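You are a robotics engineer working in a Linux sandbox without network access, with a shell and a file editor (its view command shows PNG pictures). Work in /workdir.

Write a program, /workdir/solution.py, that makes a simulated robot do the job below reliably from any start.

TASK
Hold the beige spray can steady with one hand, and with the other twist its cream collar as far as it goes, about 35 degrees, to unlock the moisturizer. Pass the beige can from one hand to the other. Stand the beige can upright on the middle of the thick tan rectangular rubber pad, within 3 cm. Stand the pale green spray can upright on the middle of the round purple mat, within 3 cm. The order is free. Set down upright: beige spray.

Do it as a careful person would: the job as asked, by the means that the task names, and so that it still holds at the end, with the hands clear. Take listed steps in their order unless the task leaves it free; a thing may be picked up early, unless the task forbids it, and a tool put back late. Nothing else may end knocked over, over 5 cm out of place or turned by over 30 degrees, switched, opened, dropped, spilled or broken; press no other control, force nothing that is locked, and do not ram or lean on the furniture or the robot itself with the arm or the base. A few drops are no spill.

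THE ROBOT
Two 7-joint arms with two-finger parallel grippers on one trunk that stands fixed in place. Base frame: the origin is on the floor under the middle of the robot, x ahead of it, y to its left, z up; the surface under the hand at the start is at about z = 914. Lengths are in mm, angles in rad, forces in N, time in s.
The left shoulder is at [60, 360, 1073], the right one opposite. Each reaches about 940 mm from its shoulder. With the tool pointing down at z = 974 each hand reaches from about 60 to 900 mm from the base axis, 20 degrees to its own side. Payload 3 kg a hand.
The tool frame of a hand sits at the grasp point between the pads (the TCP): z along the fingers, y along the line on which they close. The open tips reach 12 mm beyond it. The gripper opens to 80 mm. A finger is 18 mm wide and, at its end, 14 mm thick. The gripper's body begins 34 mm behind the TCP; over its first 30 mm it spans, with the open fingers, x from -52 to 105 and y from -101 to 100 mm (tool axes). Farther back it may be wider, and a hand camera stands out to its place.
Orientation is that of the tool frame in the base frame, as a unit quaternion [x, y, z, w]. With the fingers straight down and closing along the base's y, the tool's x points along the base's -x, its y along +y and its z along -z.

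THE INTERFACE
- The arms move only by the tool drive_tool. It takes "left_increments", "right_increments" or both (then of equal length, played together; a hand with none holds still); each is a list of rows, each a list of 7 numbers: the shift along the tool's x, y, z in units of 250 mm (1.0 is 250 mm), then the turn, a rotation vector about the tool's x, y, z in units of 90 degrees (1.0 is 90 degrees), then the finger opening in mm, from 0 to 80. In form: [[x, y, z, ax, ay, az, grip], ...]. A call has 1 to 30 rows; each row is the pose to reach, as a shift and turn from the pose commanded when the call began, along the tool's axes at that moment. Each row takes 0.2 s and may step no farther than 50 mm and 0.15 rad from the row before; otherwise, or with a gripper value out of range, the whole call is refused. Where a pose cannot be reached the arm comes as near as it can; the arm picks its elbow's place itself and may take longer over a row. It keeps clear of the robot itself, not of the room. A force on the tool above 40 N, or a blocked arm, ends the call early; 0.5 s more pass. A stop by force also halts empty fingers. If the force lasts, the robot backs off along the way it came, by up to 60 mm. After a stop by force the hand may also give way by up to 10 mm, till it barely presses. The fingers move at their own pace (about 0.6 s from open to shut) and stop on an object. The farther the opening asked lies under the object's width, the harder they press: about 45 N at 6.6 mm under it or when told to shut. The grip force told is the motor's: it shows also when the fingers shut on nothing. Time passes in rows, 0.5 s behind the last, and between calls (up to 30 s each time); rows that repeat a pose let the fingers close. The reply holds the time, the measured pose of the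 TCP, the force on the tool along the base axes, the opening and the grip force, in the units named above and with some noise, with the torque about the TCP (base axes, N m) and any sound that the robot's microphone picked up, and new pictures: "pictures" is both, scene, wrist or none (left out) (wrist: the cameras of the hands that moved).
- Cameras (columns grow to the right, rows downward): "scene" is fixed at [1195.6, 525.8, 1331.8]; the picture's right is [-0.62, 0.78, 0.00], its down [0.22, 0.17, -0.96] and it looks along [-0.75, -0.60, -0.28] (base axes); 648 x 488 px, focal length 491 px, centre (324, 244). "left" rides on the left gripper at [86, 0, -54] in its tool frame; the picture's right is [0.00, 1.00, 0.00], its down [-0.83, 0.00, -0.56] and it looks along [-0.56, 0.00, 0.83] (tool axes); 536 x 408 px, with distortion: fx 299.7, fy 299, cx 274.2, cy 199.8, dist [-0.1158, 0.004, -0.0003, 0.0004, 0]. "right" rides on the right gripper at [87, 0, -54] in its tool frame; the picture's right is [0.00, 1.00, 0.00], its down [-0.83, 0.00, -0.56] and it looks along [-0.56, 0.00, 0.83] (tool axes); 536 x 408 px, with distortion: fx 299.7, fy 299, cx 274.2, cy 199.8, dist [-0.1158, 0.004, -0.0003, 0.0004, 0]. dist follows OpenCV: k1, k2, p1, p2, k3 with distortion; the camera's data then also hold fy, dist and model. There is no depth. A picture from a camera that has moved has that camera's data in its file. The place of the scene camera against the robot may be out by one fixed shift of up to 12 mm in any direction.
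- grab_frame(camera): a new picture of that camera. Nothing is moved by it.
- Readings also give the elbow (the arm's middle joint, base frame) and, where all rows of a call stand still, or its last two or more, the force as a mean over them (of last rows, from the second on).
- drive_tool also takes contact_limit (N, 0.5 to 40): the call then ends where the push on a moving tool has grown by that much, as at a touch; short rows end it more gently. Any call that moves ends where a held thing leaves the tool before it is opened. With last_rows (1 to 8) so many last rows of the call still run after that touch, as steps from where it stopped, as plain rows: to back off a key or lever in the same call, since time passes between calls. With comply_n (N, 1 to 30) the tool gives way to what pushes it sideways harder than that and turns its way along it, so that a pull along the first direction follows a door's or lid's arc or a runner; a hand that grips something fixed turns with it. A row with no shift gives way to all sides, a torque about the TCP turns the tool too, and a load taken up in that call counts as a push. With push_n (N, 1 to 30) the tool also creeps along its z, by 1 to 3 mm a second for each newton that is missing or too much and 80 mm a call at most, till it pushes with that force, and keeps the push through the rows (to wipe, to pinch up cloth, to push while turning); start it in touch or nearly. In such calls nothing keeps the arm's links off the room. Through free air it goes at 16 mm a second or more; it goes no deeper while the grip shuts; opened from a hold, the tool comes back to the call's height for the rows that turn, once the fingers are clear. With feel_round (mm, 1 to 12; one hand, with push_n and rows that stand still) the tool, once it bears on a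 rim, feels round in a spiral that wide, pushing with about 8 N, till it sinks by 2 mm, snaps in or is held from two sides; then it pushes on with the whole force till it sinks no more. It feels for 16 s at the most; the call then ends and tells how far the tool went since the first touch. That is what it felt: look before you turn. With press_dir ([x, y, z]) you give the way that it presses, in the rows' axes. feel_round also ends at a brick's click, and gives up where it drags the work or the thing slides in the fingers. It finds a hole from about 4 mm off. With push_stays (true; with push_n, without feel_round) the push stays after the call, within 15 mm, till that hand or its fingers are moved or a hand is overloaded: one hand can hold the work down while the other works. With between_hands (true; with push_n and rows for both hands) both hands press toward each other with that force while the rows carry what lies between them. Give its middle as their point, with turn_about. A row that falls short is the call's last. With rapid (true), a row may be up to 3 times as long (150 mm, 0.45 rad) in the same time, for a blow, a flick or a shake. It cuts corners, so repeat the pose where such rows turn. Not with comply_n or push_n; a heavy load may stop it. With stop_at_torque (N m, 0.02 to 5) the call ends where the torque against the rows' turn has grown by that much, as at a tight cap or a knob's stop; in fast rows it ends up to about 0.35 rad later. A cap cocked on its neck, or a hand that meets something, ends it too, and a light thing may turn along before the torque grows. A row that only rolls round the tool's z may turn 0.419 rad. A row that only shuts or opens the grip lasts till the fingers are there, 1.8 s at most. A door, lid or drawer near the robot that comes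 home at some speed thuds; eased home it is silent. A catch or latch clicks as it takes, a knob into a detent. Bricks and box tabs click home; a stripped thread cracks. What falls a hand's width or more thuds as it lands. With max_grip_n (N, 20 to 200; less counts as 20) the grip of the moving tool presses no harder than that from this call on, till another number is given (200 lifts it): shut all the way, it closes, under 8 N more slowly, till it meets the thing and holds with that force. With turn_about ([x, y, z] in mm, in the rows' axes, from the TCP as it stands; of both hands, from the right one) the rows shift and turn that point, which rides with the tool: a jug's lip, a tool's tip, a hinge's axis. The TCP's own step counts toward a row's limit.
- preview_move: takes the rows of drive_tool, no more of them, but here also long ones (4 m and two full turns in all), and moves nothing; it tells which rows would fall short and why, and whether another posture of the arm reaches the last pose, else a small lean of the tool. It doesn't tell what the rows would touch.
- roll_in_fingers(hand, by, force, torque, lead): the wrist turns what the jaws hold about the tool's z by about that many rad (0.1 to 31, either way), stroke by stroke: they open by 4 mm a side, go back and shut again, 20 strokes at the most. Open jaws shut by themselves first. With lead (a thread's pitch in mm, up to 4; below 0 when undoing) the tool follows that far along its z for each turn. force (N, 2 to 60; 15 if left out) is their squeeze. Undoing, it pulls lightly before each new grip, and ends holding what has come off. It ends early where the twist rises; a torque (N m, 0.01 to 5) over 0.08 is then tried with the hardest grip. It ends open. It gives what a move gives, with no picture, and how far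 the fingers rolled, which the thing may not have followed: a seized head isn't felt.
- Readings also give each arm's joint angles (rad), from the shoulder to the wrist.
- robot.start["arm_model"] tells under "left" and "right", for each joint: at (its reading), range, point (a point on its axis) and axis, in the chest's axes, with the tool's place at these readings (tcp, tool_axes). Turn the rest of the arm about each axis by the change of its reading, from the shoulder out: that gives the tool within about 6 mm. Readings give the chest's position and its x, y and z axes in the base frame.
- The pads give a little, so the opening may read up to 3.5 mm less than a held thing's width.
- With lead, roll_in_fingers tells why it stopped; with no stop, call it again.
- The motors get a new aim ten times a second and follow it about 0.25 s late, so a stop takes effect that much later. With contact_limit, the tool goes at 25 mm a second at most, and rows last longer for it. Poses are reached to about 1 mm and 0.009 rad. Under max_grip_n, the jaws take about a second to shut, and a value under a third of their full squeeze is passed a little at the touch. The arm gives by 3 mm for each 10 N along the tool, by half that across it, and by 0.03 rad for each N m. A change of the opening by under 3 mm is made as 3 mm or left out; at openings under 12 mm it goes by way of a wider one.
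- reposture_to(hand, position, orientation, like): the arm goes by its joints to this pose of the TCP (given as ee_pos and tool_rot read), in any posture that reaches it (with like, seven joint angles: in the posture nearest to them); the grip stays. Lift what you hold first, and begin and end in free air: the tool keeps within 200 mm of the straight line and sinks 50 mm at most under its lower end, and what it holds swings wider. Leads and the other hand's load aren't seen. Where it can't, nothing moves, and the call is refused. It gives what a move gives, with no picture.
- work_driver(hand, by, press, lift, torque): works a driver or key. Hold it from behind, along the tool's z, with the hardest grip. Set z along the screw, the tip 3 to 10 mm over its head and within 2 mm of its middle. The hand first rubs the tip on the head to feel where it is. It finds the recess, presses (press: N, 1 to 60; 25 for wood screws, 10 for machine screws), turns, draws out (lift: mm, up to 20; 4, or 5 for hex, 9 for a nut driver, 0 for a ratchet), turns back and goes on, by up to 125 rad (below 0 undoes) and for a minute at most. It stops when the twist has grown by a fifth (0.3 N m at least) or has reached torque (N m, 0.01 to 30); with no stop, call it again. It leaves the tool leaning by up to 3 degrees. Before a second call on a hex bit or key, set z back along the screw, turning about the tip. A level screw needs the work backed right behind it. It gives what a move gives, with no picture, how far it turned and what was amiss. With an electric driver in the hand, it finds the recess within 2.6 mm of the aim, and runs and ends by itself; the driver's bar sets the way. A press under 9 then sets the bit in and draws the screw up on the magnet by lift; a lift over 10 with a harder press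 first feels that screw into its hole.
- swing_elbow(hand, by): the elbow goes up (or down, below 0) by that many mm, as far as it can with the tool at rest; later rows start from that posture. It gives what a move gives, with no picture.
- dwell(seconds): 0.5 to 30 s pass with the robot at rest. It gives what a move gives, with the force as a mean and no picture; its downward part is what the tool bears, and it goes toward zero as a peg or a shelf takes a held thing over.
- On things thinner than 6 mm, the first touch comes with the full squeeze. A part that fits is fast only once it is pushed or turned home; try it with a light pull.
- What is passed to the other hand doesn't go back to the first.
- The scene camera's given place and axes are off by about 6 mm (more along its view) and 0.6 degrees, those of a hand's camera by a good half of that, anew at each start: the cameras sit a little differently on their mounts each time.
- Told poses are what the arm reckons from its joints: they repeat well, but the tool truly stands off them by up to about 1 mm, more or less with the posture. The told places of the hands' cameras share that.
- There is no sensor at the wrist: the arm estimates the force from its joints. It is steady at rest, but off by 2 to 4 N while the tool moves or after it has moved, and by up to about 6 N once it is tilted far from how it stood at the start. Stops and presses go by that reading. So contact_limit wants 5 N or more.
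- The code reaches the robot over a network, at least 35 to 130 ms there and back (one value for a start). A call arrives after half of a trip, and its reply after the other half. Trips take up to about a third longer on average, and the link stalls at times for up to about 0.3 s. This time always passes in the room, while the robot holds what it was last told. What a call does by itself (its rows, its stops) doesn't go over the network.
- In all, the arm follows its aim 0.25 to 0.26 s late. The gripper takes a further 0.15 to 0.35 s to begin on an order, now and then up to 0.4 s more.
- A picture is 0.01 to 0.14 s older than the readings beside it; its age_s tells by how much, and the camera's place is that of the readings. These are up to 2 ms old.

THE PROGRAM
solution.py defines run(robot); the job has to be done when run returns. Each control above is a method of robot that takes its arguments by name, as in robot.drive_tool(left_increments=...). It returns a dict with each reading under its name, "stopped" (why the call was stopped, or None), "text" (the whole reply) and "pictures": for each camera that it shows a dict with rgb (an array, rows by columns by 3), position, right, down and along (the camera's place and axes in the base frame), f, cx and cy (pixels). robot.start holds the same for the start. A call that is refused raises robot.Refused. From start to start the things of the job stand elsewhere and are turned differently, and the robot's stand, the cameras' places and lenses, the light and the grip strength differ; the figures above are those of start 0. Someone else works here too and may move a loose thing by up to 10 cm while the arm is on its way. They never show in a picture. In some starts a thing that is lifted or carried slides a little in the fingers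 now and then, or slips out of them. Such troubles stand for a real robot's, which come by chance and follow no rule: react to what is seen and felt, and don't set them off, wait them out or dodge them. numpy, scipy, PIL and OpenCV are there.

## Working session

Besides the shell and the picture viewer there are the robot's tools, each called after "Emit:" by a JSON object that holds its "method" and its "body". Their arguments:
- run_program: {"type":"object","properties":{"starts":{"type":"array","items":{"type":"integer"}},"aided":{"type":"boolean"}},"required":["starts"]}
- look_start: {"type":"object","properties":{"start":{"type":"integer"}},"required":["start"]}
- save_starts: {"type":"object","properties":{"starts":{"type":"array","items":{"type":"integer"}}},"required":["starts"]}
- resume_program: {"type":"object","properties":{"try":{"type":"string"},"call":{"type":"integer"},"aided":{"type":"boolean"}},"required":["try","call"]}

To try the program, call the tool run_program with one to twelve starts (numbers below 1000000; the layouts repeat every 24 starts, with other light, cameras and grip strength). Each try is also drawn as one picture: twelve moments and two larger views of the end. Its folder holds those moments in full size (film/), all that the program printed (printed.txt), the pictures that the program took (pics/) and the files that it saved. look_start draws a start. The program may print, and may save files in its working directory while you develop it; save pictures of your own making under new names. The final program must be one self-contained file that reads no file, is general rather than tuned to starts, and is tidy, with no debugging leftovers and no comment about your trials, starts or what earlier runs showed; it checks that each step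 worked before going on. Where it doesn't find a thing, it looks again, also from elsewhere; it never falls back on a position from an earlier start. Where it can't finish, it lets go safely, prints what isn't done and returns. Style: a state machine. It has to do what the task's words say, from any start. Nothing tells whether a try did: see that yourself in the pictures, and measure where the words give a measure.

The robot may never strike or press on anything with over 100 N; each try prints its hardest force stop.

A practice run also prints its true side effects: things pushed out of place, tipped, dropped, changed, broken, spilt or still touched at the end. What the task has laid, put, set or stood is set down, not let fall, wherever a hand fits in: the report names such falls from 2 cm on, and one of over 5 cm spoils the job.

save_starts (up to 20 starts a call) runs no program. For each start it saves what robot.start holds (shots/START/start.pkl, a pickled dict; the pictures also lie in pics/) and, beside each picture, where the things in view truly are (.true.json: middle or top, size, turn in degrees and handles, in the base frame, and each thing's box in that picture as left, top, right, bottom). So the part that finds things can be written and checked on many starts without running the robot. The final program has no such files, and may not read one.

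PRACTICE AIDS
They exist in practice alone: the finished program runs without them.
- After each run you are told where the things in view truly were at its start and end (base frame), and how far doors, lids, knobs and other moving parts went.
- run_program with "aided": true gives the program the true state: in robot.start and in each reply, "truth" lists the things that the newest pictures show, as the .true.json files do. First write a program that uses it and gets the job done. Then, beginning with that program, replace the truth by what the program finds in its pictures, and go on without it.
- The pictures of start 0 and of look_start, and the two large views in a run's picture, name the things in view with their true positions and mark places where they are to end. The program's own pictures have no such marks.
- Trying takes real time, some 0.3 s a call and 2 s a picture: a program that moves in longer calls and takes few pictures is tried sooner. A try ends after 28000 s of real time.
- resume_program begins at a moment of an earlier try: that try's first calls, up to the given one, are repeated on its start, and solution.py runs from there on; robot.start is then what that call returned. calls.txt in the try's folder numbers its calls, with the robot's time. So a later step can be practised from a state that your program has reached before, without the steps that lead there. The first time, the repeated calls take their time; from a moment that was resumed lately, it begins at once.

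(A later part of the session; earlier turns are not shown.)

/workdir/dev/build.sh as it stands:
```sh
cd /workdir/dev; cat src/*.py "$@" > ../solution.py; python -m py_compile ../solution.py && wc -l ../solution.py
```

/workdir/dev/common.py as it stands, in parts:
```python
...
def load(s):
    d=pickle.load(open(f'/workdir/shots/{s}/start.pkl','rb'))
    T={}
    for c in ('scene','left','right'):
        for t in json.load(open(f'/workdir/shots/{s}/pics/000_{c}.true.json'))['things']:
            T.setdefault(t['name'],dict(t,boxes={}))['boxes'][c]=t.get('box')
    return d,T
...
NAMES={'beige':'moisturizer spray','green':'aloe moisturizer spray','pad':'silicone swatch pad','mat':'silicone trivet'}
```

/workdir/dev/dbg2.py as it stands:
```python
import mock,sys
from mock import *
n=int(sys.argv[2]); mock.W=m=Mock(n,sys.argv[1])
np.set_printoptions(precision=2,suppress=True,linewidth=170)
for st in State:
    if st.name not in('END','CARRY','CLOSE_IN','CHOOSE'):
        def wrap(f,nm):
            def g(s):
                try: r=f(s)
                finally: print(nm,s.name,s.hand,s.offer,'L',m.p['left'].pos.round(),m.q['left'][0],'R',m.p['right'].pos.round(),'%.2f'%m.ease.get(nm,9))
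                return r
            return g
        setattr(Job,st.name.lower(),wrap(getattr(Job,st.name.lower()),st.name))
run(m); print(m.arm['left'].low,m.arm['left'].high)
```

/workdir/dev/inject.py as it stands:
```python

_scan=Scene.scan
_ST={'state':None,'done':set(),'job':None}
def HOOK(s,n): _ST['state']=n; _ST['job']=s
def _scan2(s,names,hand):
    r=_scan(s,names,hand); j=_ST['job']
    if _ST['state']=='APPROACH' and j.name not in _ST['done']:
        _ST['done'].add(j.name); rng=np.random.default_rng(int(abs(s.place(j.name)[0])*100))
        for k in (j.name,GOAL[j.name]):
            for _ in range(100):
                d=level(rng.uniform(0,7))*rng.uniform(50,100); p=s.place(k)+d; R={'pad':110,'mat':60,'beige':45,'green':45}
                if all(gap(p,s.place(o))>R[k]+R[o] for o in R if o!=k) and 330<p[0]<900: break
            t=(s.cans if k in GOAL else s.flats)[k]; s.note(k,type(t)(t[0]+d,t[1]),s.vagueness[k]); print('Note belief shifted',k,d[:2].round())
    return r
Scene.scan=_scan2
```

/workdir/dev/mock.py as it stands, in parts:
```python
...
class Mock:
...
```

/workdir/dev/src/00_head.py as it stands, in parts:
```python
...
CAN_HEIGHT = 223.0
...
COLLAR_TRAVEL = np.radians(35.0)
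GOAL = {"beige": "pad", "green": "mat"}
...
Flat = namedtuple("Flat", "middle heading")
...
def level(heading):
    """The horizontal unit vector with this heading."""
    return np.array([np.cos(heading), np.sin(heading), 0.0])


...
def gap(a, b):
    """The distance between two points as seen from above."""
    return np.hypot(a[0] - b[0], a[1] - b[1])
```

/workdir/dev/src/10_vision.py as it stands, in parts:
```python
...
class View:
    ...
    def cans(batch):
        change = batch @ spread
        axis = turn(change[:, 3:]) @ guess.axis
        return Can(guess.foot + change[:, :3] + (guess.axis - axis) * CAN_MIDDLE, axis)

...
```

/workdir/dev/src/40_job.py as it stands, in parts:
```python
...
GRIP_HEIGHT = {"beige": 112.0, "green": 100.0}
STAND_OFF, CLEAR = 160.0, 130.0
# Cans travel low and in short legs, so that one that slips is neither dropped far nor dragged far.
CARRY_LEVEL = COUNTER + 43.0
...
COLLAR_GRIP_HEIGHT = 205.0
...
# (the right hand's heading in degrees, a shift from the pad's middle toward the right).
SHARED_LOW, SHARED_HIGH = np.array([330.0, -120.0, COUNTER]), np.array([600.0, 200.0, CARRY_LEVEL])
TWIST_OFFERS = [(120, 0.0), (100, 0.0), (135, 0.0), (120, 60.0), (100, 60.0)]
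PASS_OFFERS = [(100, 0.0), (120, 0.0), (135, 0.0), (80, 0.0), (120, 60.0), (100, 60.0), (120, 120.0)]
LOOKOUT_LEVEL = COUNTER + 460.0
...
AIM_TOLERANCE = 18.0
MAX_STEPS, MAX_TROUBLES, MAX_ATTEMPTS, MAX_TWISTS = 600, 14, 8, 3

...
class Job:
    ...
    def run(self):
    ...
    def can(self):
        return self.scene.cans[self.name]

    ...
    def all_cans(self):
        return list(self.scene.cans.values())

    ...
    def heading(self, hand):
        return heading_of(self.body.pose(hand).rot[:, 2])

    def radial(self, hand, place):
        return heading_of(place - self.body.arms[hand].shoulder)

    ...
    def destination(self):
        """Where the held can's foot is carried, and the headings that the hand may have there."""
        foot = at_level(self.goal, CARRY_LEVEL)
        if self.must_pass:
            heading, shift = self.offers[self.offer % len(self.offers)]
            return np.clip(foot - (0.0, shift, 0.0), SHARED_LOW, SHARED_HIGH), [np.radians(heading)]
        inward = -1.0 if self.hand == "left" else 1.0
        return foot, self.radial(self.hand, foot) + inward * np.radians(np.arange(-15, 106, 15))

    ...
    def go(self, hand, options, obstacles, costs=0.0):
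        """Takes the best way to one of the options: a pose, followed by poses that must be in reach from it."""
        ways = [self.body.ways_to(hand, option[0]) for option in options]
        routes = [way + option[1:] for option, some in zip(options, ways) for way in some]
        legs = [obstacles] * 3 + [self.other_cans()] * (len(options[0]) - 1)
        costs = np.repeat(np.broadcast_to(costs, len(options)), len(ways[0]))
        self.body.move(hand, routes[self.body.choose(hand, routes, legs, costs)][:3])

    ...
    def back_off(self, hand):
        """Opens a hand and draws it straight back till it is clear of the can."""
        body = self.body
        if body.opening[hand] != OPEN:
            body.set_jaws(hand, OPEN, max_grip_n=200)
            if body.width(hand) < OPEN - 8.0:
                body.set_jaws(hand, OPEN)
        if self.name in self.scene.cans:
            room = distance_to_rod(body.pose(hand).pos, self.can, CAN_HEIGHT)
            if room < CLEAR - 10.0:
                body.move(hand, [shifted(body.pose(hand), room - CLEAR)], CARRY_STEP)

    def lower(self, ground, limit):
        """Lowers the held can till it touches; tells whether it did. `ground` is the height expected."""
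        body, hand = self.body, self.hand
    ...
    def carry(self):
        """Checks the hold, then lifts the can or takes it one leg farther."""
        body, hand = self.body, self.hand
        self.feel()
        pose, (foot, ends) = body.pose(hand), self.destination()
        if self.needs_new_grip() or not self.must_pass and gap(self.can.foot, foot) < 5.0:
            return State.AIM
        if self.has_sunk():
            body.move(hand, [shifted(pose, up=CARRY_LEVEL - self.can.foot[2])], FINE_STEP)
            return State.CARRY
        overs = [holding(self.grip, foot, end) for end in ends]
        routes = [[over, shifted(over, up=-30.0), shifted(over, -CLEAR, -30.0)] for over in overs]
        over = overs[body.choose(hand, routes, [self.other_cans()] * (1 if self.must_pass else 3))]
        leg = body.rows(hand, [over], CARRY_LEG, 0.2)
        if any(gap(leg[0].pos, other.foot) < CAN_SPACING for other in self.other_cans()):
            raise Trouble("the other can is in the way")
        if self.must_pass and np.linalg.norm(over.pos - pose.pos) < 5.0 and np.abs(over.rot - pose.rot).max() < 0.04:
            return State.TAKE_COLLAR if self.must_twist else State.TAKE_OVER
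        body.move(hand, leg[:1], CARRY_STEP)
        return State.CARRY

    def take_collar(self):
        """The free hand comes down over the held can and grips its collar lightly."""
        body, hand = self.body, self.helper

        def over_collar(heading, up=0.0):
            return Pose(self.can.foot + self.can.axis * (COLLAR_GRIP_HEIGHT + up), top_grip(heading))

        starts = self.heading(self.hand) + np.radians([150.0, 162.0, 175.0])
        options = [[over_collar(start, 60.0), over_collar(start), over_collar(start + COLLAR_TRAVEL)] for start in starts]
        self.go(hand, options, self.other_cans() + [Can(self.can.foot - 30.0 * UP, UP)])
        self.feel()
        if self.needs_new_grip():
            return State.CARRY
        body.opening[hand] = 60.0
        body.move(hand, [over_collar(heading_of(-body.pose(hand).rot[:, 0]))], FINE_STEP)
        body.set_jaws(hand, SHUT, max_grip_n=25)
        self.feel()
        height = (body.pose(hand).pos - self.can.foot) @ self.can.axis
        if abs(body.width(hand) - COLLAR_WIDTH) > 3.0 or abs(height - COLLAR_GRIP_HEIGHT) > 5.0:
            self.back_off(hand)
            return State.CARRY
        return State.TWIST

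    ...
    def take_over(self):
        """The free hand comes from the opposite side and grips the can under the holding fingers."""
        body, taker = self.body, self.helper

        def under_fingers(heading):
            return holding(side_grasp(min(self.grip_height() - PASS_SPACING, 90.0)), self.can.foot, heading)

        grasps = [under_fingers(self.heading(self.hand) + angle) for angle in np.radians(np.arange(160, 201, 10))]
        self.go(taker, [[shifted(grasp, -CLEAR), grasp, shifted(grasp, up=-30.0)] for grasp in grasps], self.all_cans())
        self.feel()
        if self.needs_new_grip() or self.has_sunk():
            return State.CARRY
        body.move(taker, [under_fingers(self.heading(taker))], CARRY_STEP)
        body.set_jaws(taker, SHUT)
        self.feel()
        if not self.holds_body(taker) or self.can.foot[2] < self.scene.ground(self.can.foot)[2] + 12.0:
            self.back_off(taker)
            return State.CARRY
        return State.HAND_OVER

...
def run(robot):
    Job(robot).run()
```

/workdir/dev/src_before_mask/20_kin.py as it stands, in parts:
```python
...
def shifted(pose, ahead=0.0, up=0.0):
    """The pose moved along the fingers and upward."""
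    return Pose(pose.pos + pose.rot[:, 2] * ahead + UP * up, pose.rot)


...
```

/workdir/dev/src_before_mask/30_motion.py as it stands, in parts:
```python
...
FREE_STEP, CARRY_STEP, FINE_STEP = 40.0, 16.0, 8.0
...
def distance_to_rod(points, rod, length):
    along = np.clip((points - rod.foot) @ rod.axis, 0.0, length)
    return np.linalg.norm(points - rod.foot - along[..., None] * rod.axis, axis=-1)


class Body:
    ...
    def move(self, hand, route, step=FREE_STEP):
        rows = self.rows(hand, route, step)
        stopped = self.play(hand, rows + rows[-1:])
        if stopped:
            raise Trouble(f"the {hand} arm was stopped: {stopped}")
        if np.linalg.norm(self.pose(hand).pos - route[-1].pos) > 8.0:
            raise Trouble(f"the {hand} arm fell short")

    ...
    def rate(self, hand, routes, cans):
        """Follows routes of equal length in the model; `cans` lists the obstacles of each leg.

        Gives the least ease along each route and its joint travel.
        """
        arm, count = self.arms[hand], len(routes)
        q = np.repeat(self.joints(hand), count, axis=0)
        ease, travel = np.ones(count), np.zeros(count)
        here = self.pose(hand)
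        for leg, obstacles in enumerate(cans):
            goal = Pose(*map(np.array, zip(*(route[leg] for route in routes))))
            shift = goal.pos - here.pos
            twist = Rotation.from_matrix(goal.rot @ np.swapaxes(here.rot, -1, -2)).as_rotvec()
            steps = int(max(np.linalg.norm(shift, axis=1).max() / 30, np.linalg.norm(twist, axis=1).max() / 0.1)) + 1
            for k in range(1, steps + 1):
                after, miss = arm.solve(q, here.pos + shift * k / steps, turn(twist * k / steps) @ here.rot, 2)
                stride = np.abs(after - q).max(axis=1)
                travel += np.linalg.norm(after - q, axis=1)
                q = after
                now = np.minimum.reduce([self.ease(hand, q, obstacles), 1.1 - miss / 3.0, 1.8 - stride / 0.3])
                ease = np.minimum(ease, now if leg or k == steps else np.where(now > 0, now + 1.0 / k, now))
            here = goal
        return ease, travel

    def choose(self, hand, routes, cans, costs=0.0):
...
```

```bash
cd /workdir/dev && export OMP_NUM_THREADS=1 && python - <<'E'
p='src/30_motion.py'; s=open(p).read()
s=s.replace('''        ease, travel = np.ones(count), np.zeros(count)
        here = self.pose(hand)
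''','''        ease, travel = np.ones(count), np.zeros(count)
        here, at_start = self.pose(hand), self.ease(hand, q[:1], cans[0])[0]
''')
s=s.replace('''                now = np.minimum.reduce([self.ease(hand, q, obstacles), 1.1 - miss / 3.0, 1.8 - stride / 0.3])
                ease = np.minimum(ease, now if leg or k == steps else np.where(now > 0, now + 1.0 / k, now))
            here = goal
        return ease, travel
''','''                room = self.ease(hand, q, obstacles)
                # A tight start doesn't count against a route that leads out of it.
                pardon = (room > min(at_start - 0.05, 0.05)) * (1.0 - at_start) * np.exp(-2.0 * travel)
                ease = np.minimum.reduce([ease, room + pardon, 1.1 - miss / 3.0, 1.8 - stride / 0.3])
            here = goal
        return np.minimum(ease, room), travel
''')
open(p,'w').write(s)
p='src/40_job.py'; s=open(p).read()
s=s.replace("STAND_OFF, CLEAR = 160.0, 130.0","STAND_OFF, CLEAR_BESIDE, CLEAR_ABOVE = 160.0, 130.0, 70.0")
s=s.replace('''        if self.name in self.scene.cans:
            room = distance_to_rod(body.pose(hand).pos, self.can, CAN_HEIGHT)
            if room < CLEAR - 10.0:
                body.move(hand, [shifted(body.pose(hand), room - CLEAR)], CARRY_STEP)
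''','''        if self.name in self.scene.cans:
            pose = body.pose(hand)
            room = distance_to_rod(pose.pos, self.can, COLLAR_GRIP_HEIGHT)
            clear = CLEAR_ABOVE if pose.rot[2, 2] < -0.7 else CLEAR_BESIDE
            if room < clear - 10.0:
                body.move(hand, [shifted(pose, room - clear)], CARRY_STEP)
''')
s=s.replace("shifted(over, -CLEAR, -30.0)","shifted(over, -CLEAR_BESIDE, -30.0)")
s=s.replace('''        self.go(taker, [[shifted(grasp, -CLEAR), grasp, shifted(grasp, up=-30.0)] for grasp in grasps], self.all_cans())
''','''        options = [[shifted(grasp, -CLEAR_BESIDE), grasp, shifted(grasp, up=-30.0)] for grasp in grasps]
        self.go(taker, options, self.all_cans())
''')
s=s.replace('''        starts = self.heading(self.hand) + np.radians([150.0, 162.0, 175.0])
        options = [[over_collar(start, 60.0), over_collar(start), over_collar(start + COLLAR_TRAVEL)] for start in starts]
''','''        options = [[over_collar(start, CLEAR_ABOVE), over_collar(start), over_collar(start + COLLAR_TRAVEL),
                    over_collar(start + COLLAR_TRAVEL, CLEAR_ABOVE)]
                   for start in self.heading(self.hand) + np.radians([150.0, 162.0, 175.0])]
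''')
s=s.replace('''            return np.clip(foot - (0.0, shift, 0.0), SHARED_LOW, SHARED_HIGH), [np.radians(heading)]
''','''            foot = np.clip(foot - (0.0, shift, 0.0), SHARED_LOW, SHARED_HIGH)
            too_far = max(gap(foot, self.body.arms["left"].shoulder) - SHARED_REACH, 0.0)
            return foot - level(self.radial("left", foot)) * too_far, [np.radians(heading)]
''')
s=s.replace('''np.array([600.0, 200.0, CARRY_LEVEL])
''','''np.array([600.0, 200.0, CARRY_LEVEL])
SHARED_REACH = 640.0
''')
open(p,'w').write(s)
E
grep -n "CLEAR\b" src/*.py
cat > grid.py <<'E'
import mock,sys,multiprocessing as mp
from mock import *
def one(a):
    n,x,y=a; mock.W=m=Mock(n,'-'); p=np.array([x,y,926.]); m.flat['pad']=Flat(p,.3)
    if gap(p,m.can['beige'].foot)<150 or gap(p,m.can['green'].foot)<150 or gap(p,m.flat['mat'].middle)<165: return None
    b=io.StringIO()
    with contextlib.redirect_stdout(b): run(m)
    L=b.getvalue().strip().split('\n'); k=min(m.ease,key=m.ease.get)
    ok=all(gap(m.can[c].foot,m.flat[GOAL[c]].middle)<20 for c in GOAL) and m.collar>.6 and L[-1].startswith('Done')
    return ok,a,m.ease[k],k,m.minm,m.notes[:3],[l[11:50] for l in L if l.startswith('Tro')][:3],m.flat['mat'].middle[:2].round()
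if __name__=='__main__':
    rng=np.random.default_rng(int(sys.argv[1])); A=[]
    for i in range(int(sys.argv[2])):
        n=int(rng.integers(24)); c=np.array(load(n)[1][NAMES['pad']]['centre'])+level(rng.uniform(0,7))*100
        A.append((n,round(c[0]),round(c[1])))
    R=[r for r in mp.Pool(2).map(one,A) if r]; print(len(R),sum(r[0] for r in R))
    for r in R:
        if not r[0] or r[2]<.15 or r[5]: print(r[0],r[1],'%.2f@%s m%.2f'%r[2:5],*r[5:])
E
python grid.py 0 200 | cut -c1-260
```

```text
150 150
True (9, 596, -30) 0.12@TAKE_OVER m0.14 [] [] [628. 178.]
True (15, 410, -206) 0.12@APPROACH m0.40 [] [] [902.  32.]
True (23, 249, -78) 0.06@APPROACH m0.18 [] [] [778. 336.]
True (23, 251, -87) 0.12@APPROACH m0.18 [] [] [778. 336.]
```

```bash
cd /workdir/dev && export OMP_NUM_THREADS=1 && (python mock.py ms "range(0,200,2)" > /tmp/a.txt 2>&1 & python mock.py ms "range(1,200,2)" > /tmp/b.txt 2>&1; wait); cat /tmp/a.txt /tmp/b.txt | grep -c " ok "; cat /tmp/a.txt /tmp/b.txt | grep "FAIL\|RAM\|DROP\|MISS\|Traceb" | cut -c1-420
```

```text
191
63 FAIL cpu7 t229 steps125 pics118 m0.53 ease 0.81@CARRY move green [537. 229.] move mat [977.  47.] slip43@CARRY move beige [ 652. -283.] move pad [ 449. -135.] slip7@CARRY slip7@CARRY slip-1@RELEASE slip7@CARRY slip31@CARRY slip0@SET_DOWN slip-1@CARRY sli APPROACH: the left arm has no clear way|APPROACH: the left arm has no clear way|APPROACH: the left arm has no clear way|APPROACH: the right arm has no clear way|A
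105 FAIL cpu3 t162 steps83 pics80 m0.52 ease 0.73@TAKE_COLLAR move green [755.  20.] move mat [702. 173.] slip34@AIM slip0@SET_DOWN move beige [ 485. -358.] move pad [419. -92.] slip7@CARRY slip31@CARRY slip31@CARRY 
107 FAIL cpu5 t137 steps81 pics75 m0.73 ease 0.90@TAKE_COLLAR move green [974.  35.] move beige [ 552. -254.] move pad [644.  63.] slip7@CARRY APPROACH: the left arm has no clear way|APPROACH: the left arm has no clear way|APPROACH: the left arm has no clear way|APPROACH: the left arm has no clear way|APPROACH: the right arm has no clear way|APPROACH: the left arm has no clear way|APPROACH: the left arm has no clear 
111 FAIL cpu6 t200 steps103 pics98 m0.35 ease 0.77@CARRY move green [693. 165.] move mat [953. -14.] slip7@AIM move beige [ 562. -348.] move pad [372. -10.] CARRY: the left arm has no clear way|APPROACH: the left arm has no clear way|APPROACH: the left arm has no clear way|APPROACH: the left arm has no clear way|APPROACH: the right arm has no clear way|APPROACH: the left arm has no clear way|APPROACH: the left arm ha
131 FAIL cpu6 t167 steps98 pics91 m0.70 ease 0.61@TAKE_OVER move green [980.  34.] move pad [490.  20.] slip7@CARRY slip31@TAKE_COLLAR move beige [628. 101.] APPROACH: the left arm has no clear way|APPROACH: the left arm has no clear way|APPROACH: the left arm has no clear way|APPROACH: the left arm has no clear way|APPROACH: the right arm has no clear way|APPROACH: the left arm has no clear way|APPROACH: the left ar
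151 FAIL cpu4 t231 steps149 pics140 m0.62 ease 0.90@TAKE_COLLAR move green [791. 277.] slip-0@CARRY move mat [651. 420.] slip7@CARRY move beige [ 490. -310.] move pad [550. 244.] slip43@CARRY slip42@CARRY slip42@CARRY slip42@CARRY slip42@CARRY slip42@CARRY slip7@C Not done: the beige can is not known to stand on the middle of the pad; the beige can has not changed hands
155 FAIL cpu5 t123 steps74 pics69 m0.73 ease 0.90@TAKE_COLLAR move green [980.  47.] move pad [498.  13.] slip7@CARRY slip-1@RELEASE APPROACH: the left arm has no clear way|APPROACH: the left arm has no clear way|APPROACH: the left arm has no clear way|APPROACH: the left arm has no clear way|APPROACH: the right arm has no clear way|APPROACH: the left arm has no clear way|APPROACH: the left arm has no clear way|Not do
159 FAIL cpu6 t178 steps97 pics91 m0.00 ease 0.63@CARRY move green [615. 278.] move mat [970.  26.] MISS5@SET_DOWN MISS4@SET_DOWN MISS3@SET_DOWN MISS9@SET_DOWN MISS16@SET_DOWN MISS19@SET_DOWN MISS20@SET_DOWN MISS20@SET_DOWN MISS20@SET_DOWN MISS21@SET_DOWN  CARRY: the left arm has no clear way|APPROACH: the left arm has no clear way|APPROACH: the left arm has no clear way|APPROACH: the left arm has no clear way|APPROA
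179 FAIL cpu5 t139 steps81 pics75 m0.50 ease 0.81@CARRY move green [971.  66.] move beige [ 542. -311.] move pad [542. -20.] APPROACH: the left arm has no clear way|APPROACH: the left arm has no clear way|APPROACH: the left arm has no clear way|APPROACH: the left arm has no clear way|APPROACH: the right arm has no clear way|APPROACH: the left arm has no clear way|APPROACH: the left arm has no clear way|Not done: the 
```

```bash
cd /workdir/dev && export OMP_NUM_THREADS=1 && cat >> dbg2.py <<'E'
print(m.notes,m.can,m.flat,m.collar)
E
python dbg2.py ms 105 | cut -c1-500 | tail -12 | sed 's/\[[^]]*\] R/ R/'; python dbg2.py ms 151 | tail -1 | cut -c1-700
```

```text
TAKE_COLLAR beige right 0 L [ 498.  -58. 1162.]  R [ 499.  -60. 1076.] 0.73
TWIST beige right 0 L [ 498.  -58. 1232.]  R [ 499.  -60. 1076.] 9.00
TAKE_OVER beige right 0 L [ 498.  -56. 1037.]  R [ 498.  -60. 1076.] 0.95
HAND_OVER beige left 0 L [ 498.  -56. 1037.]  R [ 290. -201. 1374.] 1.00
AIM beige left 0 L [ 498.  -56. 1037.]  R [ 290. -201. 1374.] 9.00
AIM beige left 0 L [ 440.  -83. 1068.]  R [ 290. -201. 1374.] 9.00
SET_DOWN beige left 0 L [ 440.  -83. 1067.]  R [ 290. -201. 1374.] 9.00
RELEASE beige left 0 L [ 451.   43. 1046.]  R [ 290. -201. 1374.] 9.00
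SURVEY beige left 0 L [ 441.  276. 1374.]  R [ 290. -201. 1374.] 1.00
Done: beige can 17 mm from the middle of the pad, green can 3 mm from the middle of the mat
[-2.86 -1.73 -2.86  0.1  -2.86 -0.58 -3.65] [2.86 1.73 2.86 3.04 2.86 3.12 2.08]
['move green [755.  20.]', 'move mat [702. 173.]', 'slip34@AIM', 'slip0@SET_DOWN', 'move beige [ 485. -358.]', 'move pad [419. -92.]', 'slip7@CARRY', 'slip31@CARRY', 'slip31@CARRY'] {'beige': Can(foot=array([439.85, -85.93, 925.  ]), axis=array([0., 0., 1.])), 'green': Can(foot=array([705.32, 171.67, 922.  ]), axis=array([-0.,  0.,  1.]))} {'pad': Flat(middle=array([418.96, -92.12, 926.  ]), heading=0.3), 'mat': Flat(middle=array([702.2, 172.5, 923. ]), heading=0.3)} 0.6409900799461247
['move green [791. 277.]', 'slip-0@CARRY', 'move mat [651. 420.]', 'slip7@CARRY', 'move beige [ 490. -310.]', 'move pad [550. 244.]', 'slip43@CARRY', 'slip42@CARRY', 'slip42@CARRY', 'slip42@CARRY', 'slip42@CARRY', 'slip42@CARRY', 'slip7@CARRY', 'slip31@CARRY'] {'beige': Can(foot=array([545.91, 200.  , 925.  ]), axis=array([ 0., -0.,  1.])), 'green': Can(foot=array([647.42, 419.95, 922.  ]), axis=array([-0.,  0.,  1.]))} {'pad': Flat(middle=array([550.11, 244.45, 926.  ]), heading=0.3), 'mat': Flat(middle=array([650.55, 419.51, 923.  ]), heading=0.3)} 0.6409900799461254
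```

```bash
cd /workdir/dev && sed -i 's/= 600, 14, 8, 3/= 800, 16, 12, 3/' src/40_job.py && sh build.sh devwrap.py inject.py
```

```text
1272 ../solution.py
```

Emit:
{"method": "run_program", "body": {"starts": [309,312,313,314,315,316,317,318]}}

```text
start 309: the program ran to its end; ended at 190 s after 124 calls; force stops 0; side effects: none; picture: runs/010_start309/film.png
truly, at the start (base frame, mm): moisturizer spray middle [494.0, -124.0, 1009.0], turned -53.0 degrees; spray collar middle [494.0, -124.0, 1111.0], turned to 0.0 degrees (shut 0.0, open 35.0); silicone swatch pad middle [503.0, 104.0, 920.0], turned 153.0 degrees; aloe moisturizer spray middle [702.0, 371.0, 1009.0], turned -72.0 degrees; silicone trivet middle [897.0, 381.0, 918.0], turned -173.0 degrees; spray button middle [494.0, -124.0, 1126.0], slid to -0.0 (shut 0.0, open 4.0); aloe spray button middle [702.0, 371.0, 1126.0], slid to -0.0 (shut 0.0, open 4.0); aloe spray collar middle [702.0, 371.0, 1111.0], turned to 0.0 degrees (shut 0.0, open 35.0)
truly, at the end (base frame, mm): moisturizer spray middle [502.0, 100.0, 1021.0], turned -56.0 degrees; spray collar middle [502.0, 100.0, 1123.0], turned to 35.0 degrees (shut 0.0, open 35.0); silicone swatch pad middle [503.0, 104.0, 920.0], turned 153.0 degrees; aloe moisturizer spray middle [902.0, 373.0, 1018.0], turned -57.0 degrees; silicone trivet middle [897.0, 381.0, 918.0], turned -173.0 degrees; spray button middle [502.0, 100.0, 1137.0], slid to -0.0 (shut 0.0, open 4.0)
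truly, parts that move: spray collar turns from 0 (shut) to 35 (open) degrees: 0 at the start, 0 to 35 on the way, 35 at the end; spray button slides from 0 (shut) to 4 (open) mm: -0 at the start, -0 to -0 on the way, -0 at the end; aloe spray button slides from 0 (shut) to 4 (open) mm: -0 at the start, -0 to -0 on the way, -0 at the end; aloe spray collar turns from 0 (shut) to 35 (open) degrees: 0 at the start, 0 to 0 on the way, 0 at the end; dishwasher start button slides from 0 (shut) to 2 (open) mm: -0 at the start, -0 to -0 on the way, -0 at the end; peninsula drawer slides from 0 (shut) to 390 (open) mm: 0 at the start, 0 to 0 on the way, 0 at the end
Note belief shifted green [75. 21.]
Note belief shifted mat [-11.  75.]
Trouble in CLOSE_IN: the green can is not where it was seen
Note belief shifted beige [31. 50.]
Note belief shifted pad [78. 32.]
Trouble in CLOSE_IN: the beige can is not where it was seen
Done: beige can 1 mm from the middle of the pad, green can 10 mm from the middle of the mat

start 312: the program ran to its end; ended at 187 s after 125 calls; force stops 0; side effects: none; picture: runs/010_start312/film.png
truly, at the start (base frame, mm): moisturizer spray middle [413.0, -273.0, 1009.0], turned -36.0 degrees; spray collar middle [413.0, -273.0, 1111.0], turned to 0.0 degrees (shut 0.0, open 35.0); silicone swatch pad middle [361.0, -64.0, 920.0], turned 90.0 degrees; aloe moisturizer spray middle [741.0, 257.0, 1009.0], turned -155.0 degrees; silicone trivet middle [788.0, 108.0, 918.0], turned -147.0 degrees; spray button middle [413.0, -273.0, 1126.0], slid to -0.0 (shut 0.0, open 4.0)
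truly, at the end (base frame, mm): moisturizer spray middle [359.0, -67.0, 1021.0], turned -40.0 degrees; spray collar middle [359.0, -67.0, 1123.0], turned to 35.0 degrees (shut 0.0, open 35.0); silicone swatch pad middle [361.0, -64.0, 920.0], turned 90.0 degrees; aloe moisturizer spray middle [786.0, 106.0, 1018.0], turned -166.0 degrees; silicone trivet middle [788.0, 108.0, 918.0], turned -147.0 degrees; spray button middle [359.0, -67.0, 1138.0], slid to -0.0 (shut 0.0, open 4.0)
truly, parts that move: spray collar turns from 0 (shut) to 35 (open) degrees: 0 at the start, 0 to 35 on the way, 35 at the end; spray button slides from 0 (shut) to 4 (open) mm: -0 at the start, -0 to -0 on the way, -0 at the end; aloe spray collar turns from 0 (shut) to 35 (open) degrees: 0 at the start, 0 to 0 on the way, 0 at the end; aloe spray button slides from 0 (shut) to 4 (open) mm: -0 at the start, -0 to -0 on the way, -0 at the end; dishwasher start button slides from 0 (shut) to 2 (open) mm: -0 at the start, -0 to -0 on the way, -0 at the end; peninsula drawer slides from 0 (shut) to 390 (open) mm: 0 at the start, 0 to 0 on the way, 0 at the end
Note belief shifted green [-36. -44.]
Note belief shifted mat [43. 66.]
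Trouble in CLOSE_IN: the green can is not where it was seen
Note belief shifted beige [61.  9.]
Note belief shifted pad [-24. -52.]
Trouble in CLOSE_IN: the beige can is not where it was seen
Done: beige can 4 mm from the middle of the pad, green can 3 mm from the middle of the mat

start 313: the program ran to its end; ended at 205 s after 137 calls; force stops 0; side effects: none; picture: runs/010_start313/film.png
truly, at the start (base frame, mm): moisturizer spray middle [493.0, -320.0, 1009.0], turned -159.0 degrees; spray collar middle [493.0, -320.0, 1111.0], turned to 0.0 degrees (shut 0.0, open 35.0); silicone swatch pad middle [424.0, -82.0, 920.0], turned 90.0 degrees; aloe moisturizer spray middle [514.0, 67.0, 1009.0], turned 48.0 degrees; silicone trivet middle [755.0, 235.0, 918.0], turned 28.0 degrees; spray button middle [493.0, -320.0, 1126.0], slid to -0.0 (shut 0.0, open 4.0); aloe spray button middle [514.0, 67.0, 1126.0], slid to -0.0 (shut 0.0, open 4.0); aloe spray collar middle [514.0, 67.0, 1111.0], turned to 0.0 degrees (shut 0.0, open 35.0)
truly, at the end (base frame, mm): moisturizer spray middle [424.0, -81.0, 1021.0], turned -154.0 degrees; spray collar middle [424.0, -81.0, 1123.0], turned to 35.0 degrees (shut 0.0, open 35.0); silicone swatch pad middle [424.0, -82.0, 920.0], turned 90.0 degrees; aloe moisturizer spray middle [759.0, 234.0, 1018.0], turned 86.0 degrees; silicone trivet middle [755.0, 235.0, 918.0], turned 27.0 degrees; spray button middle [424.0, -81.0, 1138.0], slid to -0.0 (shut 0.0, open 4.0); aloe spray button middle [759.0, 234.0, 1135.0], slid to -0.0 (shut 0.0, open 4.0); aloe spray collar middle [759.0, 234.0, 1120.0], turned to 0.0 degrees (shut 0.0, open 35.0)
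truly, parts that move: spray collar turns from 0 (shut) to 35 (open) degrees: 0 at the start, 0 to 35 on the way, 35 at the end; spray button slides from 0 (shut) to 4 (open) mm: -0 at the start, -0 to -0 on the way, -0 at the end; aloe spray button slides from 0 (shut) to 4 (open) mm: -0 at the start, -0 to -0 on the way, -0 at the end; aloe spray collar turns from 0 (shut) to 35 (open) degrees: 0 at the start, 0 to 0 on the way, 0 at the end; peninsula drawer slides from 0 (shut) to 390 (open) mm: 0 at the start, 0 to 0 on the way, 0 at the end
Note belief shifted green [-92.  20.]
Note belief shifted mat [82. 26.]
Trouble in CLOSE_IN: the green can is not where it was seen
Note belief shifted beige [60. 20.]
Note belief shifted pad [-60. -76.]
Trouble in CLOSE_IN: the beige can is not where it was seen
Done: beige can 2 mm from the middle of the pad, green can 4 mm from the middle of the mat

start 314: the program ran to its end; ended at 195 s after 141 calls; force stops 0; side effects: none; picture: runs/010_start314/film.png
truly, at the start (base frame, mm): moisturizer spray middle [293.0, -107.0, 1009.0], turned 84.0 degrees; spray collar middle [293.0, -107.0, 1111.0], turned to 0.0 degrees (shut 0.0, open 35.0); silicone swatch pad middle [439.0, 13.0, 920.0], turned 135.0 degrees; aloe moisturizer spray middle [545.0, 117.0, 1009.0], turned 149.0 degrees; silicone trivet middle [735.0, 289.0, 918.0], turned 62.0 degrees; spray button middle [293.0, -107.0, 1126.0], slid to -0.0 (shut 0.0, open 4.0); aloe spray button middle [545.0, 117.0, 1126.0], slid to -0.0 (shut 0.0, open 4.0); aloe spray collar middle [545.0, 117.0, 1111.0], turned to 0.0 degrees (shut 0.0, open 35.0)
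truly, at the end (base frame, mm): moisturizer spray middle [442.0, 7.0, 1021.0], turned 22.0 degrees; spray collar middle [442.0, 7.0, 1123.0], turned to 35.0 degrees (shut 0.0, open 35.0); silicone swatch pad middle [439.0, 13.0, 920.0], turned 135.0 degrees; aloe moisturizer spray middle [733.0, 286.0, 1018.0], turned -175.0 degrees; silicone trivet middle [735.0, 289.0, 918.0], turned 62.0 degrees; spray button middle [442.0, 7.0, 1138.0], slid to -0.0 (shut 0.0, open 4.0); aloe spray button middle [733.0, 286.0, 1135.0], slid to -0.0 (shut 0.0, open 4.0); aloe spray collar middle [733.0, 286.0, 1120.0], turned to 0.0 degrees (shut 0.0, open 35.0)
truly, parts that move: spray collar turns from 0 (shut) to 35 (open) degrees: 0 at the start, 0 to 35 on the way, 35 at the end; spray button slides from 0 (shut) to 4 (open) mm: -0 at the start, -0 to -0 on the way, -0 at the end; aloe spray button slides from 0 (shut) to 4 (open) mm: -0 at the start, -0 to -0 on the way, -0 at the end; aloe spray collar turns from 0 (shut) to 35 (open) degrees: 0 at the start, 0 to 0 on the way, 0 at the end; dishwasher start button slides from 0 (shut) to 2 (open) mm: -0 at the start, -0 to -0 on the way, -0 at the end; peninsula drawer slides from 0 (shut) to 390 (open) mm: 0 at the start, 0 to 0 on the way, 0 at the end
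Note belief shifted green [-24.  74.]
Note belief shifted mat [53. 77.]
Trouble in CLOSE_IN: the green can is not where it was seen
Note belief shifted beige [ 45. -27.]
Note belief shifted pad [83. 29.]
Done: beige can 6 mm from the middle of the pad, green can 4 mm from the middle of the mat

start 315: the program ran to its end; ended at 208 s after 136 calls; force stops 0; side effects: none; picture: runs/010_start315/film.png
truly, at the start (base frame, mm): moisturizer spray middle [467.0, -248.0, 1009.0], turned 101.0 degrees; spray collar middle [467.0, -248.0, 1111.0], turned to 0.0 degrees (shut 0.0, open 35.0); silicone swatch pad middle [486.0, 12.0, 920.0], turned -172.0 degrees; aloe moisturizer spray middle [682.0, 275.0, 1009.0], turned 79.0 degrees; silicone trivet middle [825.0, 457.0, 918.0], turned -32.0 degrees; spray button middle [467.0, -248.0, 1126.0], slid to -0.0 (shut 0.0, open 4.0); aloe spray button middle [682.0, 275.0, 1126.0], slid to -0.0 (shut 0.0, open 4.0); aloe spray collar middle [682.0, 275.0, 1111.0], turned to 0.0 degrees (shut 0.0, open 35.0)
truly, at the end (base frame, mm): moisturizer spray middle [487.0, 13.0, 1021.0], turned 96.0 degrees; spray collar middle [487.0, 13.0, 1123.0], turned to 35.0 degrees (shut 0.0, open 35.0); silicone swatch pad middle [486.0, 12.0, 920.0], turned -172.0 degrees; aloe moisturizer spray middle [824.0, 459.0, 1018.0], turned 94.0 degrees; silicone trivet middle [825.0, 457.0, 918.0], turned -32.0 degrees; spray button middle [487.0, 13.0, 1137.0], slid to -0.0 (shut 0.0, open 4.0)
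truly, parts that move: spray collar turns from 0 (shut) to 35 (open) degrees: 0 at the start, 0 to 35 on the way, 35 at the end; spray button slides from 0 (shut) to 4 (open) mm: -0 at the start, -0 to -0 on the way, -0 at the end; aloe spray button slides from 0 (shut) to 4 (open) mm: -0 at the start, -0 to -0 on the way, -0 at the end; aloe spray collar turns from 0 (shut) to 35 (open) degrees: 0 at the start, 0 to 0 on the way, 0 at the end; dishwasher start button slides from 0 (shut) to 2 (open) mm: -0 at the start, -0 to -0 on the way, -0 at the end; peninsula drawer slides from 0 (shut) to 390 (open) mm: 0 at the start, 0 to 0 on the way, 0 at the end
Note belief shifted green [98. 20.]
Note belief shifted mat [ 9. 53.]
Trouble in CLOSE_IN: the green can is not where it was seen
Note belief shifted beige [ 10. -76.]
Note belief shifted pad [ 6. 89.]
Trouble in CLOSE_IN: the beige can is not where it was seen
Done: beige can 2 mm from the middle of the pad, green can 3 mm from the middle of the mat

start 316: the program ran to its end; ended at 171 s after 122 calls; force stops 0; side effects: none; picture: runs/010_start316/film.png
truly, at the start (base frame, mm): moisturizer spray middle [410.0, -206.0, 1009.0], turned -166.0 degrees; spray collar middle [410.0, -206.0, 1111.0], turned to 0.0 degrees (shut 0.0, open 35.0); silicone swatch pad middle [523.0, -54.0, 920.0], turned -129.0 degrees; aloe moisturizer spray middle [612.0, 189.0, 1009.0], turned -89.0 degrees; silicone trivet middle [768.0, 221.0, 918.0], turned 99.0 degrees; spray button middle [410.0, -206.0, 1126.0], slid to -0.0 (shut 0.0, open 4.0)
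truly, at the end (base frame, mm): moisturizer spray middle [523.0, -54.0, 1021.0], turned 177.0 degrees; spray collar middle [523.0, -54.0, 1123.0], turned to 35.0 degrees (shut 0.0, open 35.0); silicone swatch pad middle [523.0, -54.0, 920.0], turned -129.0 degrees; aloe moisturizer spray middle [763.0, 216.0, 1018.0], turned -73.0 degrees; silicone trivet middle [768.0, 221.0, 918.0], turned 99.0 degrees; spray button middle [523.0, -54.0, 1138.0], slid to -0.0 (shut 0.0, open 4.0); aloe spray button middle [763.0, 216.0, 1135.0], slid to -0.0 (shut 0.0, open 4.0); aloe spray collar middle [763.0, 216.0, 1120.0], turned to 0.0 degrees (shut 0.0, open 35.0)
truly, parts that move: spray collar turns from 0 (shut) to 35 (open) degrees: 0 at the start, 0 to 35 on the way, 35 at the end; spray button slides from 0 (shut) to 4 (open) mm: -0 at the start, -0 to -0 on the way, -0 at the end; aloe spray button slides from 0 (shut) to 4 (open) mm: -0 at the start, -0 to -0 on the way, -0 at the end; aloe spray collar turns from 0 (shut) to 35 (open) degrees: 0 at the start, 0 to 0 on the way, 0 at the end; peninsula drawer slides from 0 (shut) to 390 (open) mm: 0 at the start, 0 to 0 on the way, 0 at the end
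Note belief shifted green [-4. 56.]
Note belief shifted mat [-16. -77.]
Note belief shifted beige [-49.  86.]
Note belief shifted pad [53. 42.]
Trouble in CLOSE_IN: the beige can is not where it was seen
Done: beige can 2 mm from the middle of the pad, green can 8 mm from the middle of the mat

start 317: the program ran to its end; ended at 191 s after 124 calls; force stops 0; side effects: none; picture: runs/010_start317/film.png
truly, at the start (base frame, mm): moisturizer spray middle [342.0, -196.0, 1009.0], turned 53.0 degrees; spray collar middle [342.0, -196.0, 1111.0], turned to 0.0 degrees (shut 0.0, open 35.0); silicone swatch pad middle [525.0, 7.0, 920.0], turned -168.0 degrees; aloe moisturizer spray middle [717.0, 208.0, 1009.0], turned 159.0 degrees; silicone trivet middle [839.0, 276.0, 918.0], turned -140.0 degrees; spray button middle [342.0, -196.0, 1126.0], slid to -0.0 (shut 0.0, open 4.0)
truly, at the end (base frame, mm): moisturizer spray middle [525.0, 5.0, 1021.0], turned 17.0 degrees; spray collar middle [525.0, 5.0, 1123.0], turned to 35.0 degrees (shut 0.0, open 35.0); silicone swatch pad middle [525.0, 7.0, 920.0], turned -168.0 degrees; aloe moisturizer spray middle [838.0, 274.0, 1018.0], turned 166.0 degrees; silicone trivet middle [839.0, 276.0, 918.0], turned -140.0 degrees; spray button middle [525.0, 5.0, 1138.0], slid to -0.0 (shut 0.0, open 4.0)
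truly, parts that move: spray collar turns from 0 (shut) to 35 (open) degrees: 0 at the start, 0 to 35 on the way, 35 at the end; spray button slides from 0 (shut) to 4 (open) mm: -0 at the start, -0 to -0 on the way, -0 at the end; aloe spray collar turns from 0 (shut) to 35 (open) degrees: 0 at the start, 0 to 0 on the way, 0 at the end; aloe spray button slides from 0 (shut) to 4 (open) mm: -0 at the start, -0 to -0 on the way, -0 at the end; dishwasher start button slides from 0 (shut) to 2 (open) mm: -0 at the start, -0 to -0 on the way, -0 at the end; peninsula drawer slides from 0 (shut) to 390 (open) mm: 0 at the start, 0 to 0 on the way, 0 at the end
Note belief shifted green [-47.  66.]
Note belief shifted mat [60. 36.]
Trouble in CLOSE_IN: the green can is not where it was seen
Note belief shifted beige [ 21. -63.]
Note belief shifted pad [ 72. -45.]
Trouble in CLOSE_IN: the beige can is not where it was seen
Done: beige can 2 mm from the middle of the pad, green can 4 mm from the middle of the mat

start 318: the program ran to its end; ended at 228 s after 154 calls; force stops 0; side effects: none; picture: runs/010_start318/film.png
truly, at the start (base frame, mm): moisturizer spray middle [409.0, -305.0, 1009.0], turned 132.0 degrees; spray collar middle [409.0, -305.0, 1111.0], turned to 0.0 degrees (shut 0.0, open 35.0); silicone swatch pad middle [392.0, -68.0, 920.0], turned 49.0 degrees; aloe moisturizer spray middle [796.0, 35.0, 1009.0], turned -102.0 degrees; silicone trivet middle [655.0, 268.0, 918.0], turned 107.0 degrees; spray button middle [409.0, -305.0, 1126.0], slid to -0.0 (shut 0.0, open 4.0); aloe spray button middle [796.0, 35.0, 1126.0], slid to -0.0 (shut 0.0, open 4.0); aloe spray collar middle [796.0, 35.0, 1111.0], turned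 to 0.0 degrees (shut 0.0, open 35.0)
truly, at the end (base frame, mm): moisturizer spray middle [391.0, -68.0, 1021.0], turned 123.0 degrees; spray collar middle [391.0, -68.0, 1123.0], turned to 35.0 degrees (shut 0.0, open 35.0); silicone swatch pad middle [392.0, -68.0, 920.0], turned 48.0 degrees; aloe moisturizer spray middle [657.0, 269.0, 1018.0], turned -100.0 degrees; silicone trivet middle [655.0, 268.0, 918.0], turned 106.0 degrees; spray button middle [391.0, -68.0, 1138.0], slid to -0.0 (shut 0.0, open 4.0); aloe spray button middle [657.0, 269.0, 1135.0], slid to -0.0 (shut 0.0, open 4.0); aloe spray collar middle [657.0, 269.0, 1120.0], turned to 0.0 degrees (shut 0.0, open 35.0)
truly, parts that move: spray collar turns from 0 (shut) to 35 (open) degrees: 0 at the start, 0 to 35 on the way, 35 at the end; spray button slides from 0 (shut) to 4 (open) mm: -0 at the start, -0 to -0 on the way, -0 at the end; aloe spray button slides from 0 (shut) to 4 (open) mm: -0 at the start, -0 to -0 on the way, -0 at the end; aloe spray collar turns from 0 (shut) to 35 (open) degrees: 0 at the start, 0 to 0 on the way, 0 at the end; peninsula drawer slides from 0 (shut) to 390 (open) mm: 0 at the start, 0 to 0 on the way, 0 at the end
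Note belief shifted green [ 68. -52.]
Note belief shifted mat [58. 35.]
Trouble in CLOSE_IN: the green can is not where it was seen
Note belief shifted beige [-28.  52.]
Note belief shifted pad [48. 27.]
Trouble in CLOSE_IN: the beige can is not where it was seen
Note slid to 156 beige right c81
Done: beige can 1 mm from the middle of the pad, green can 3 mm from the middle of the mat
```

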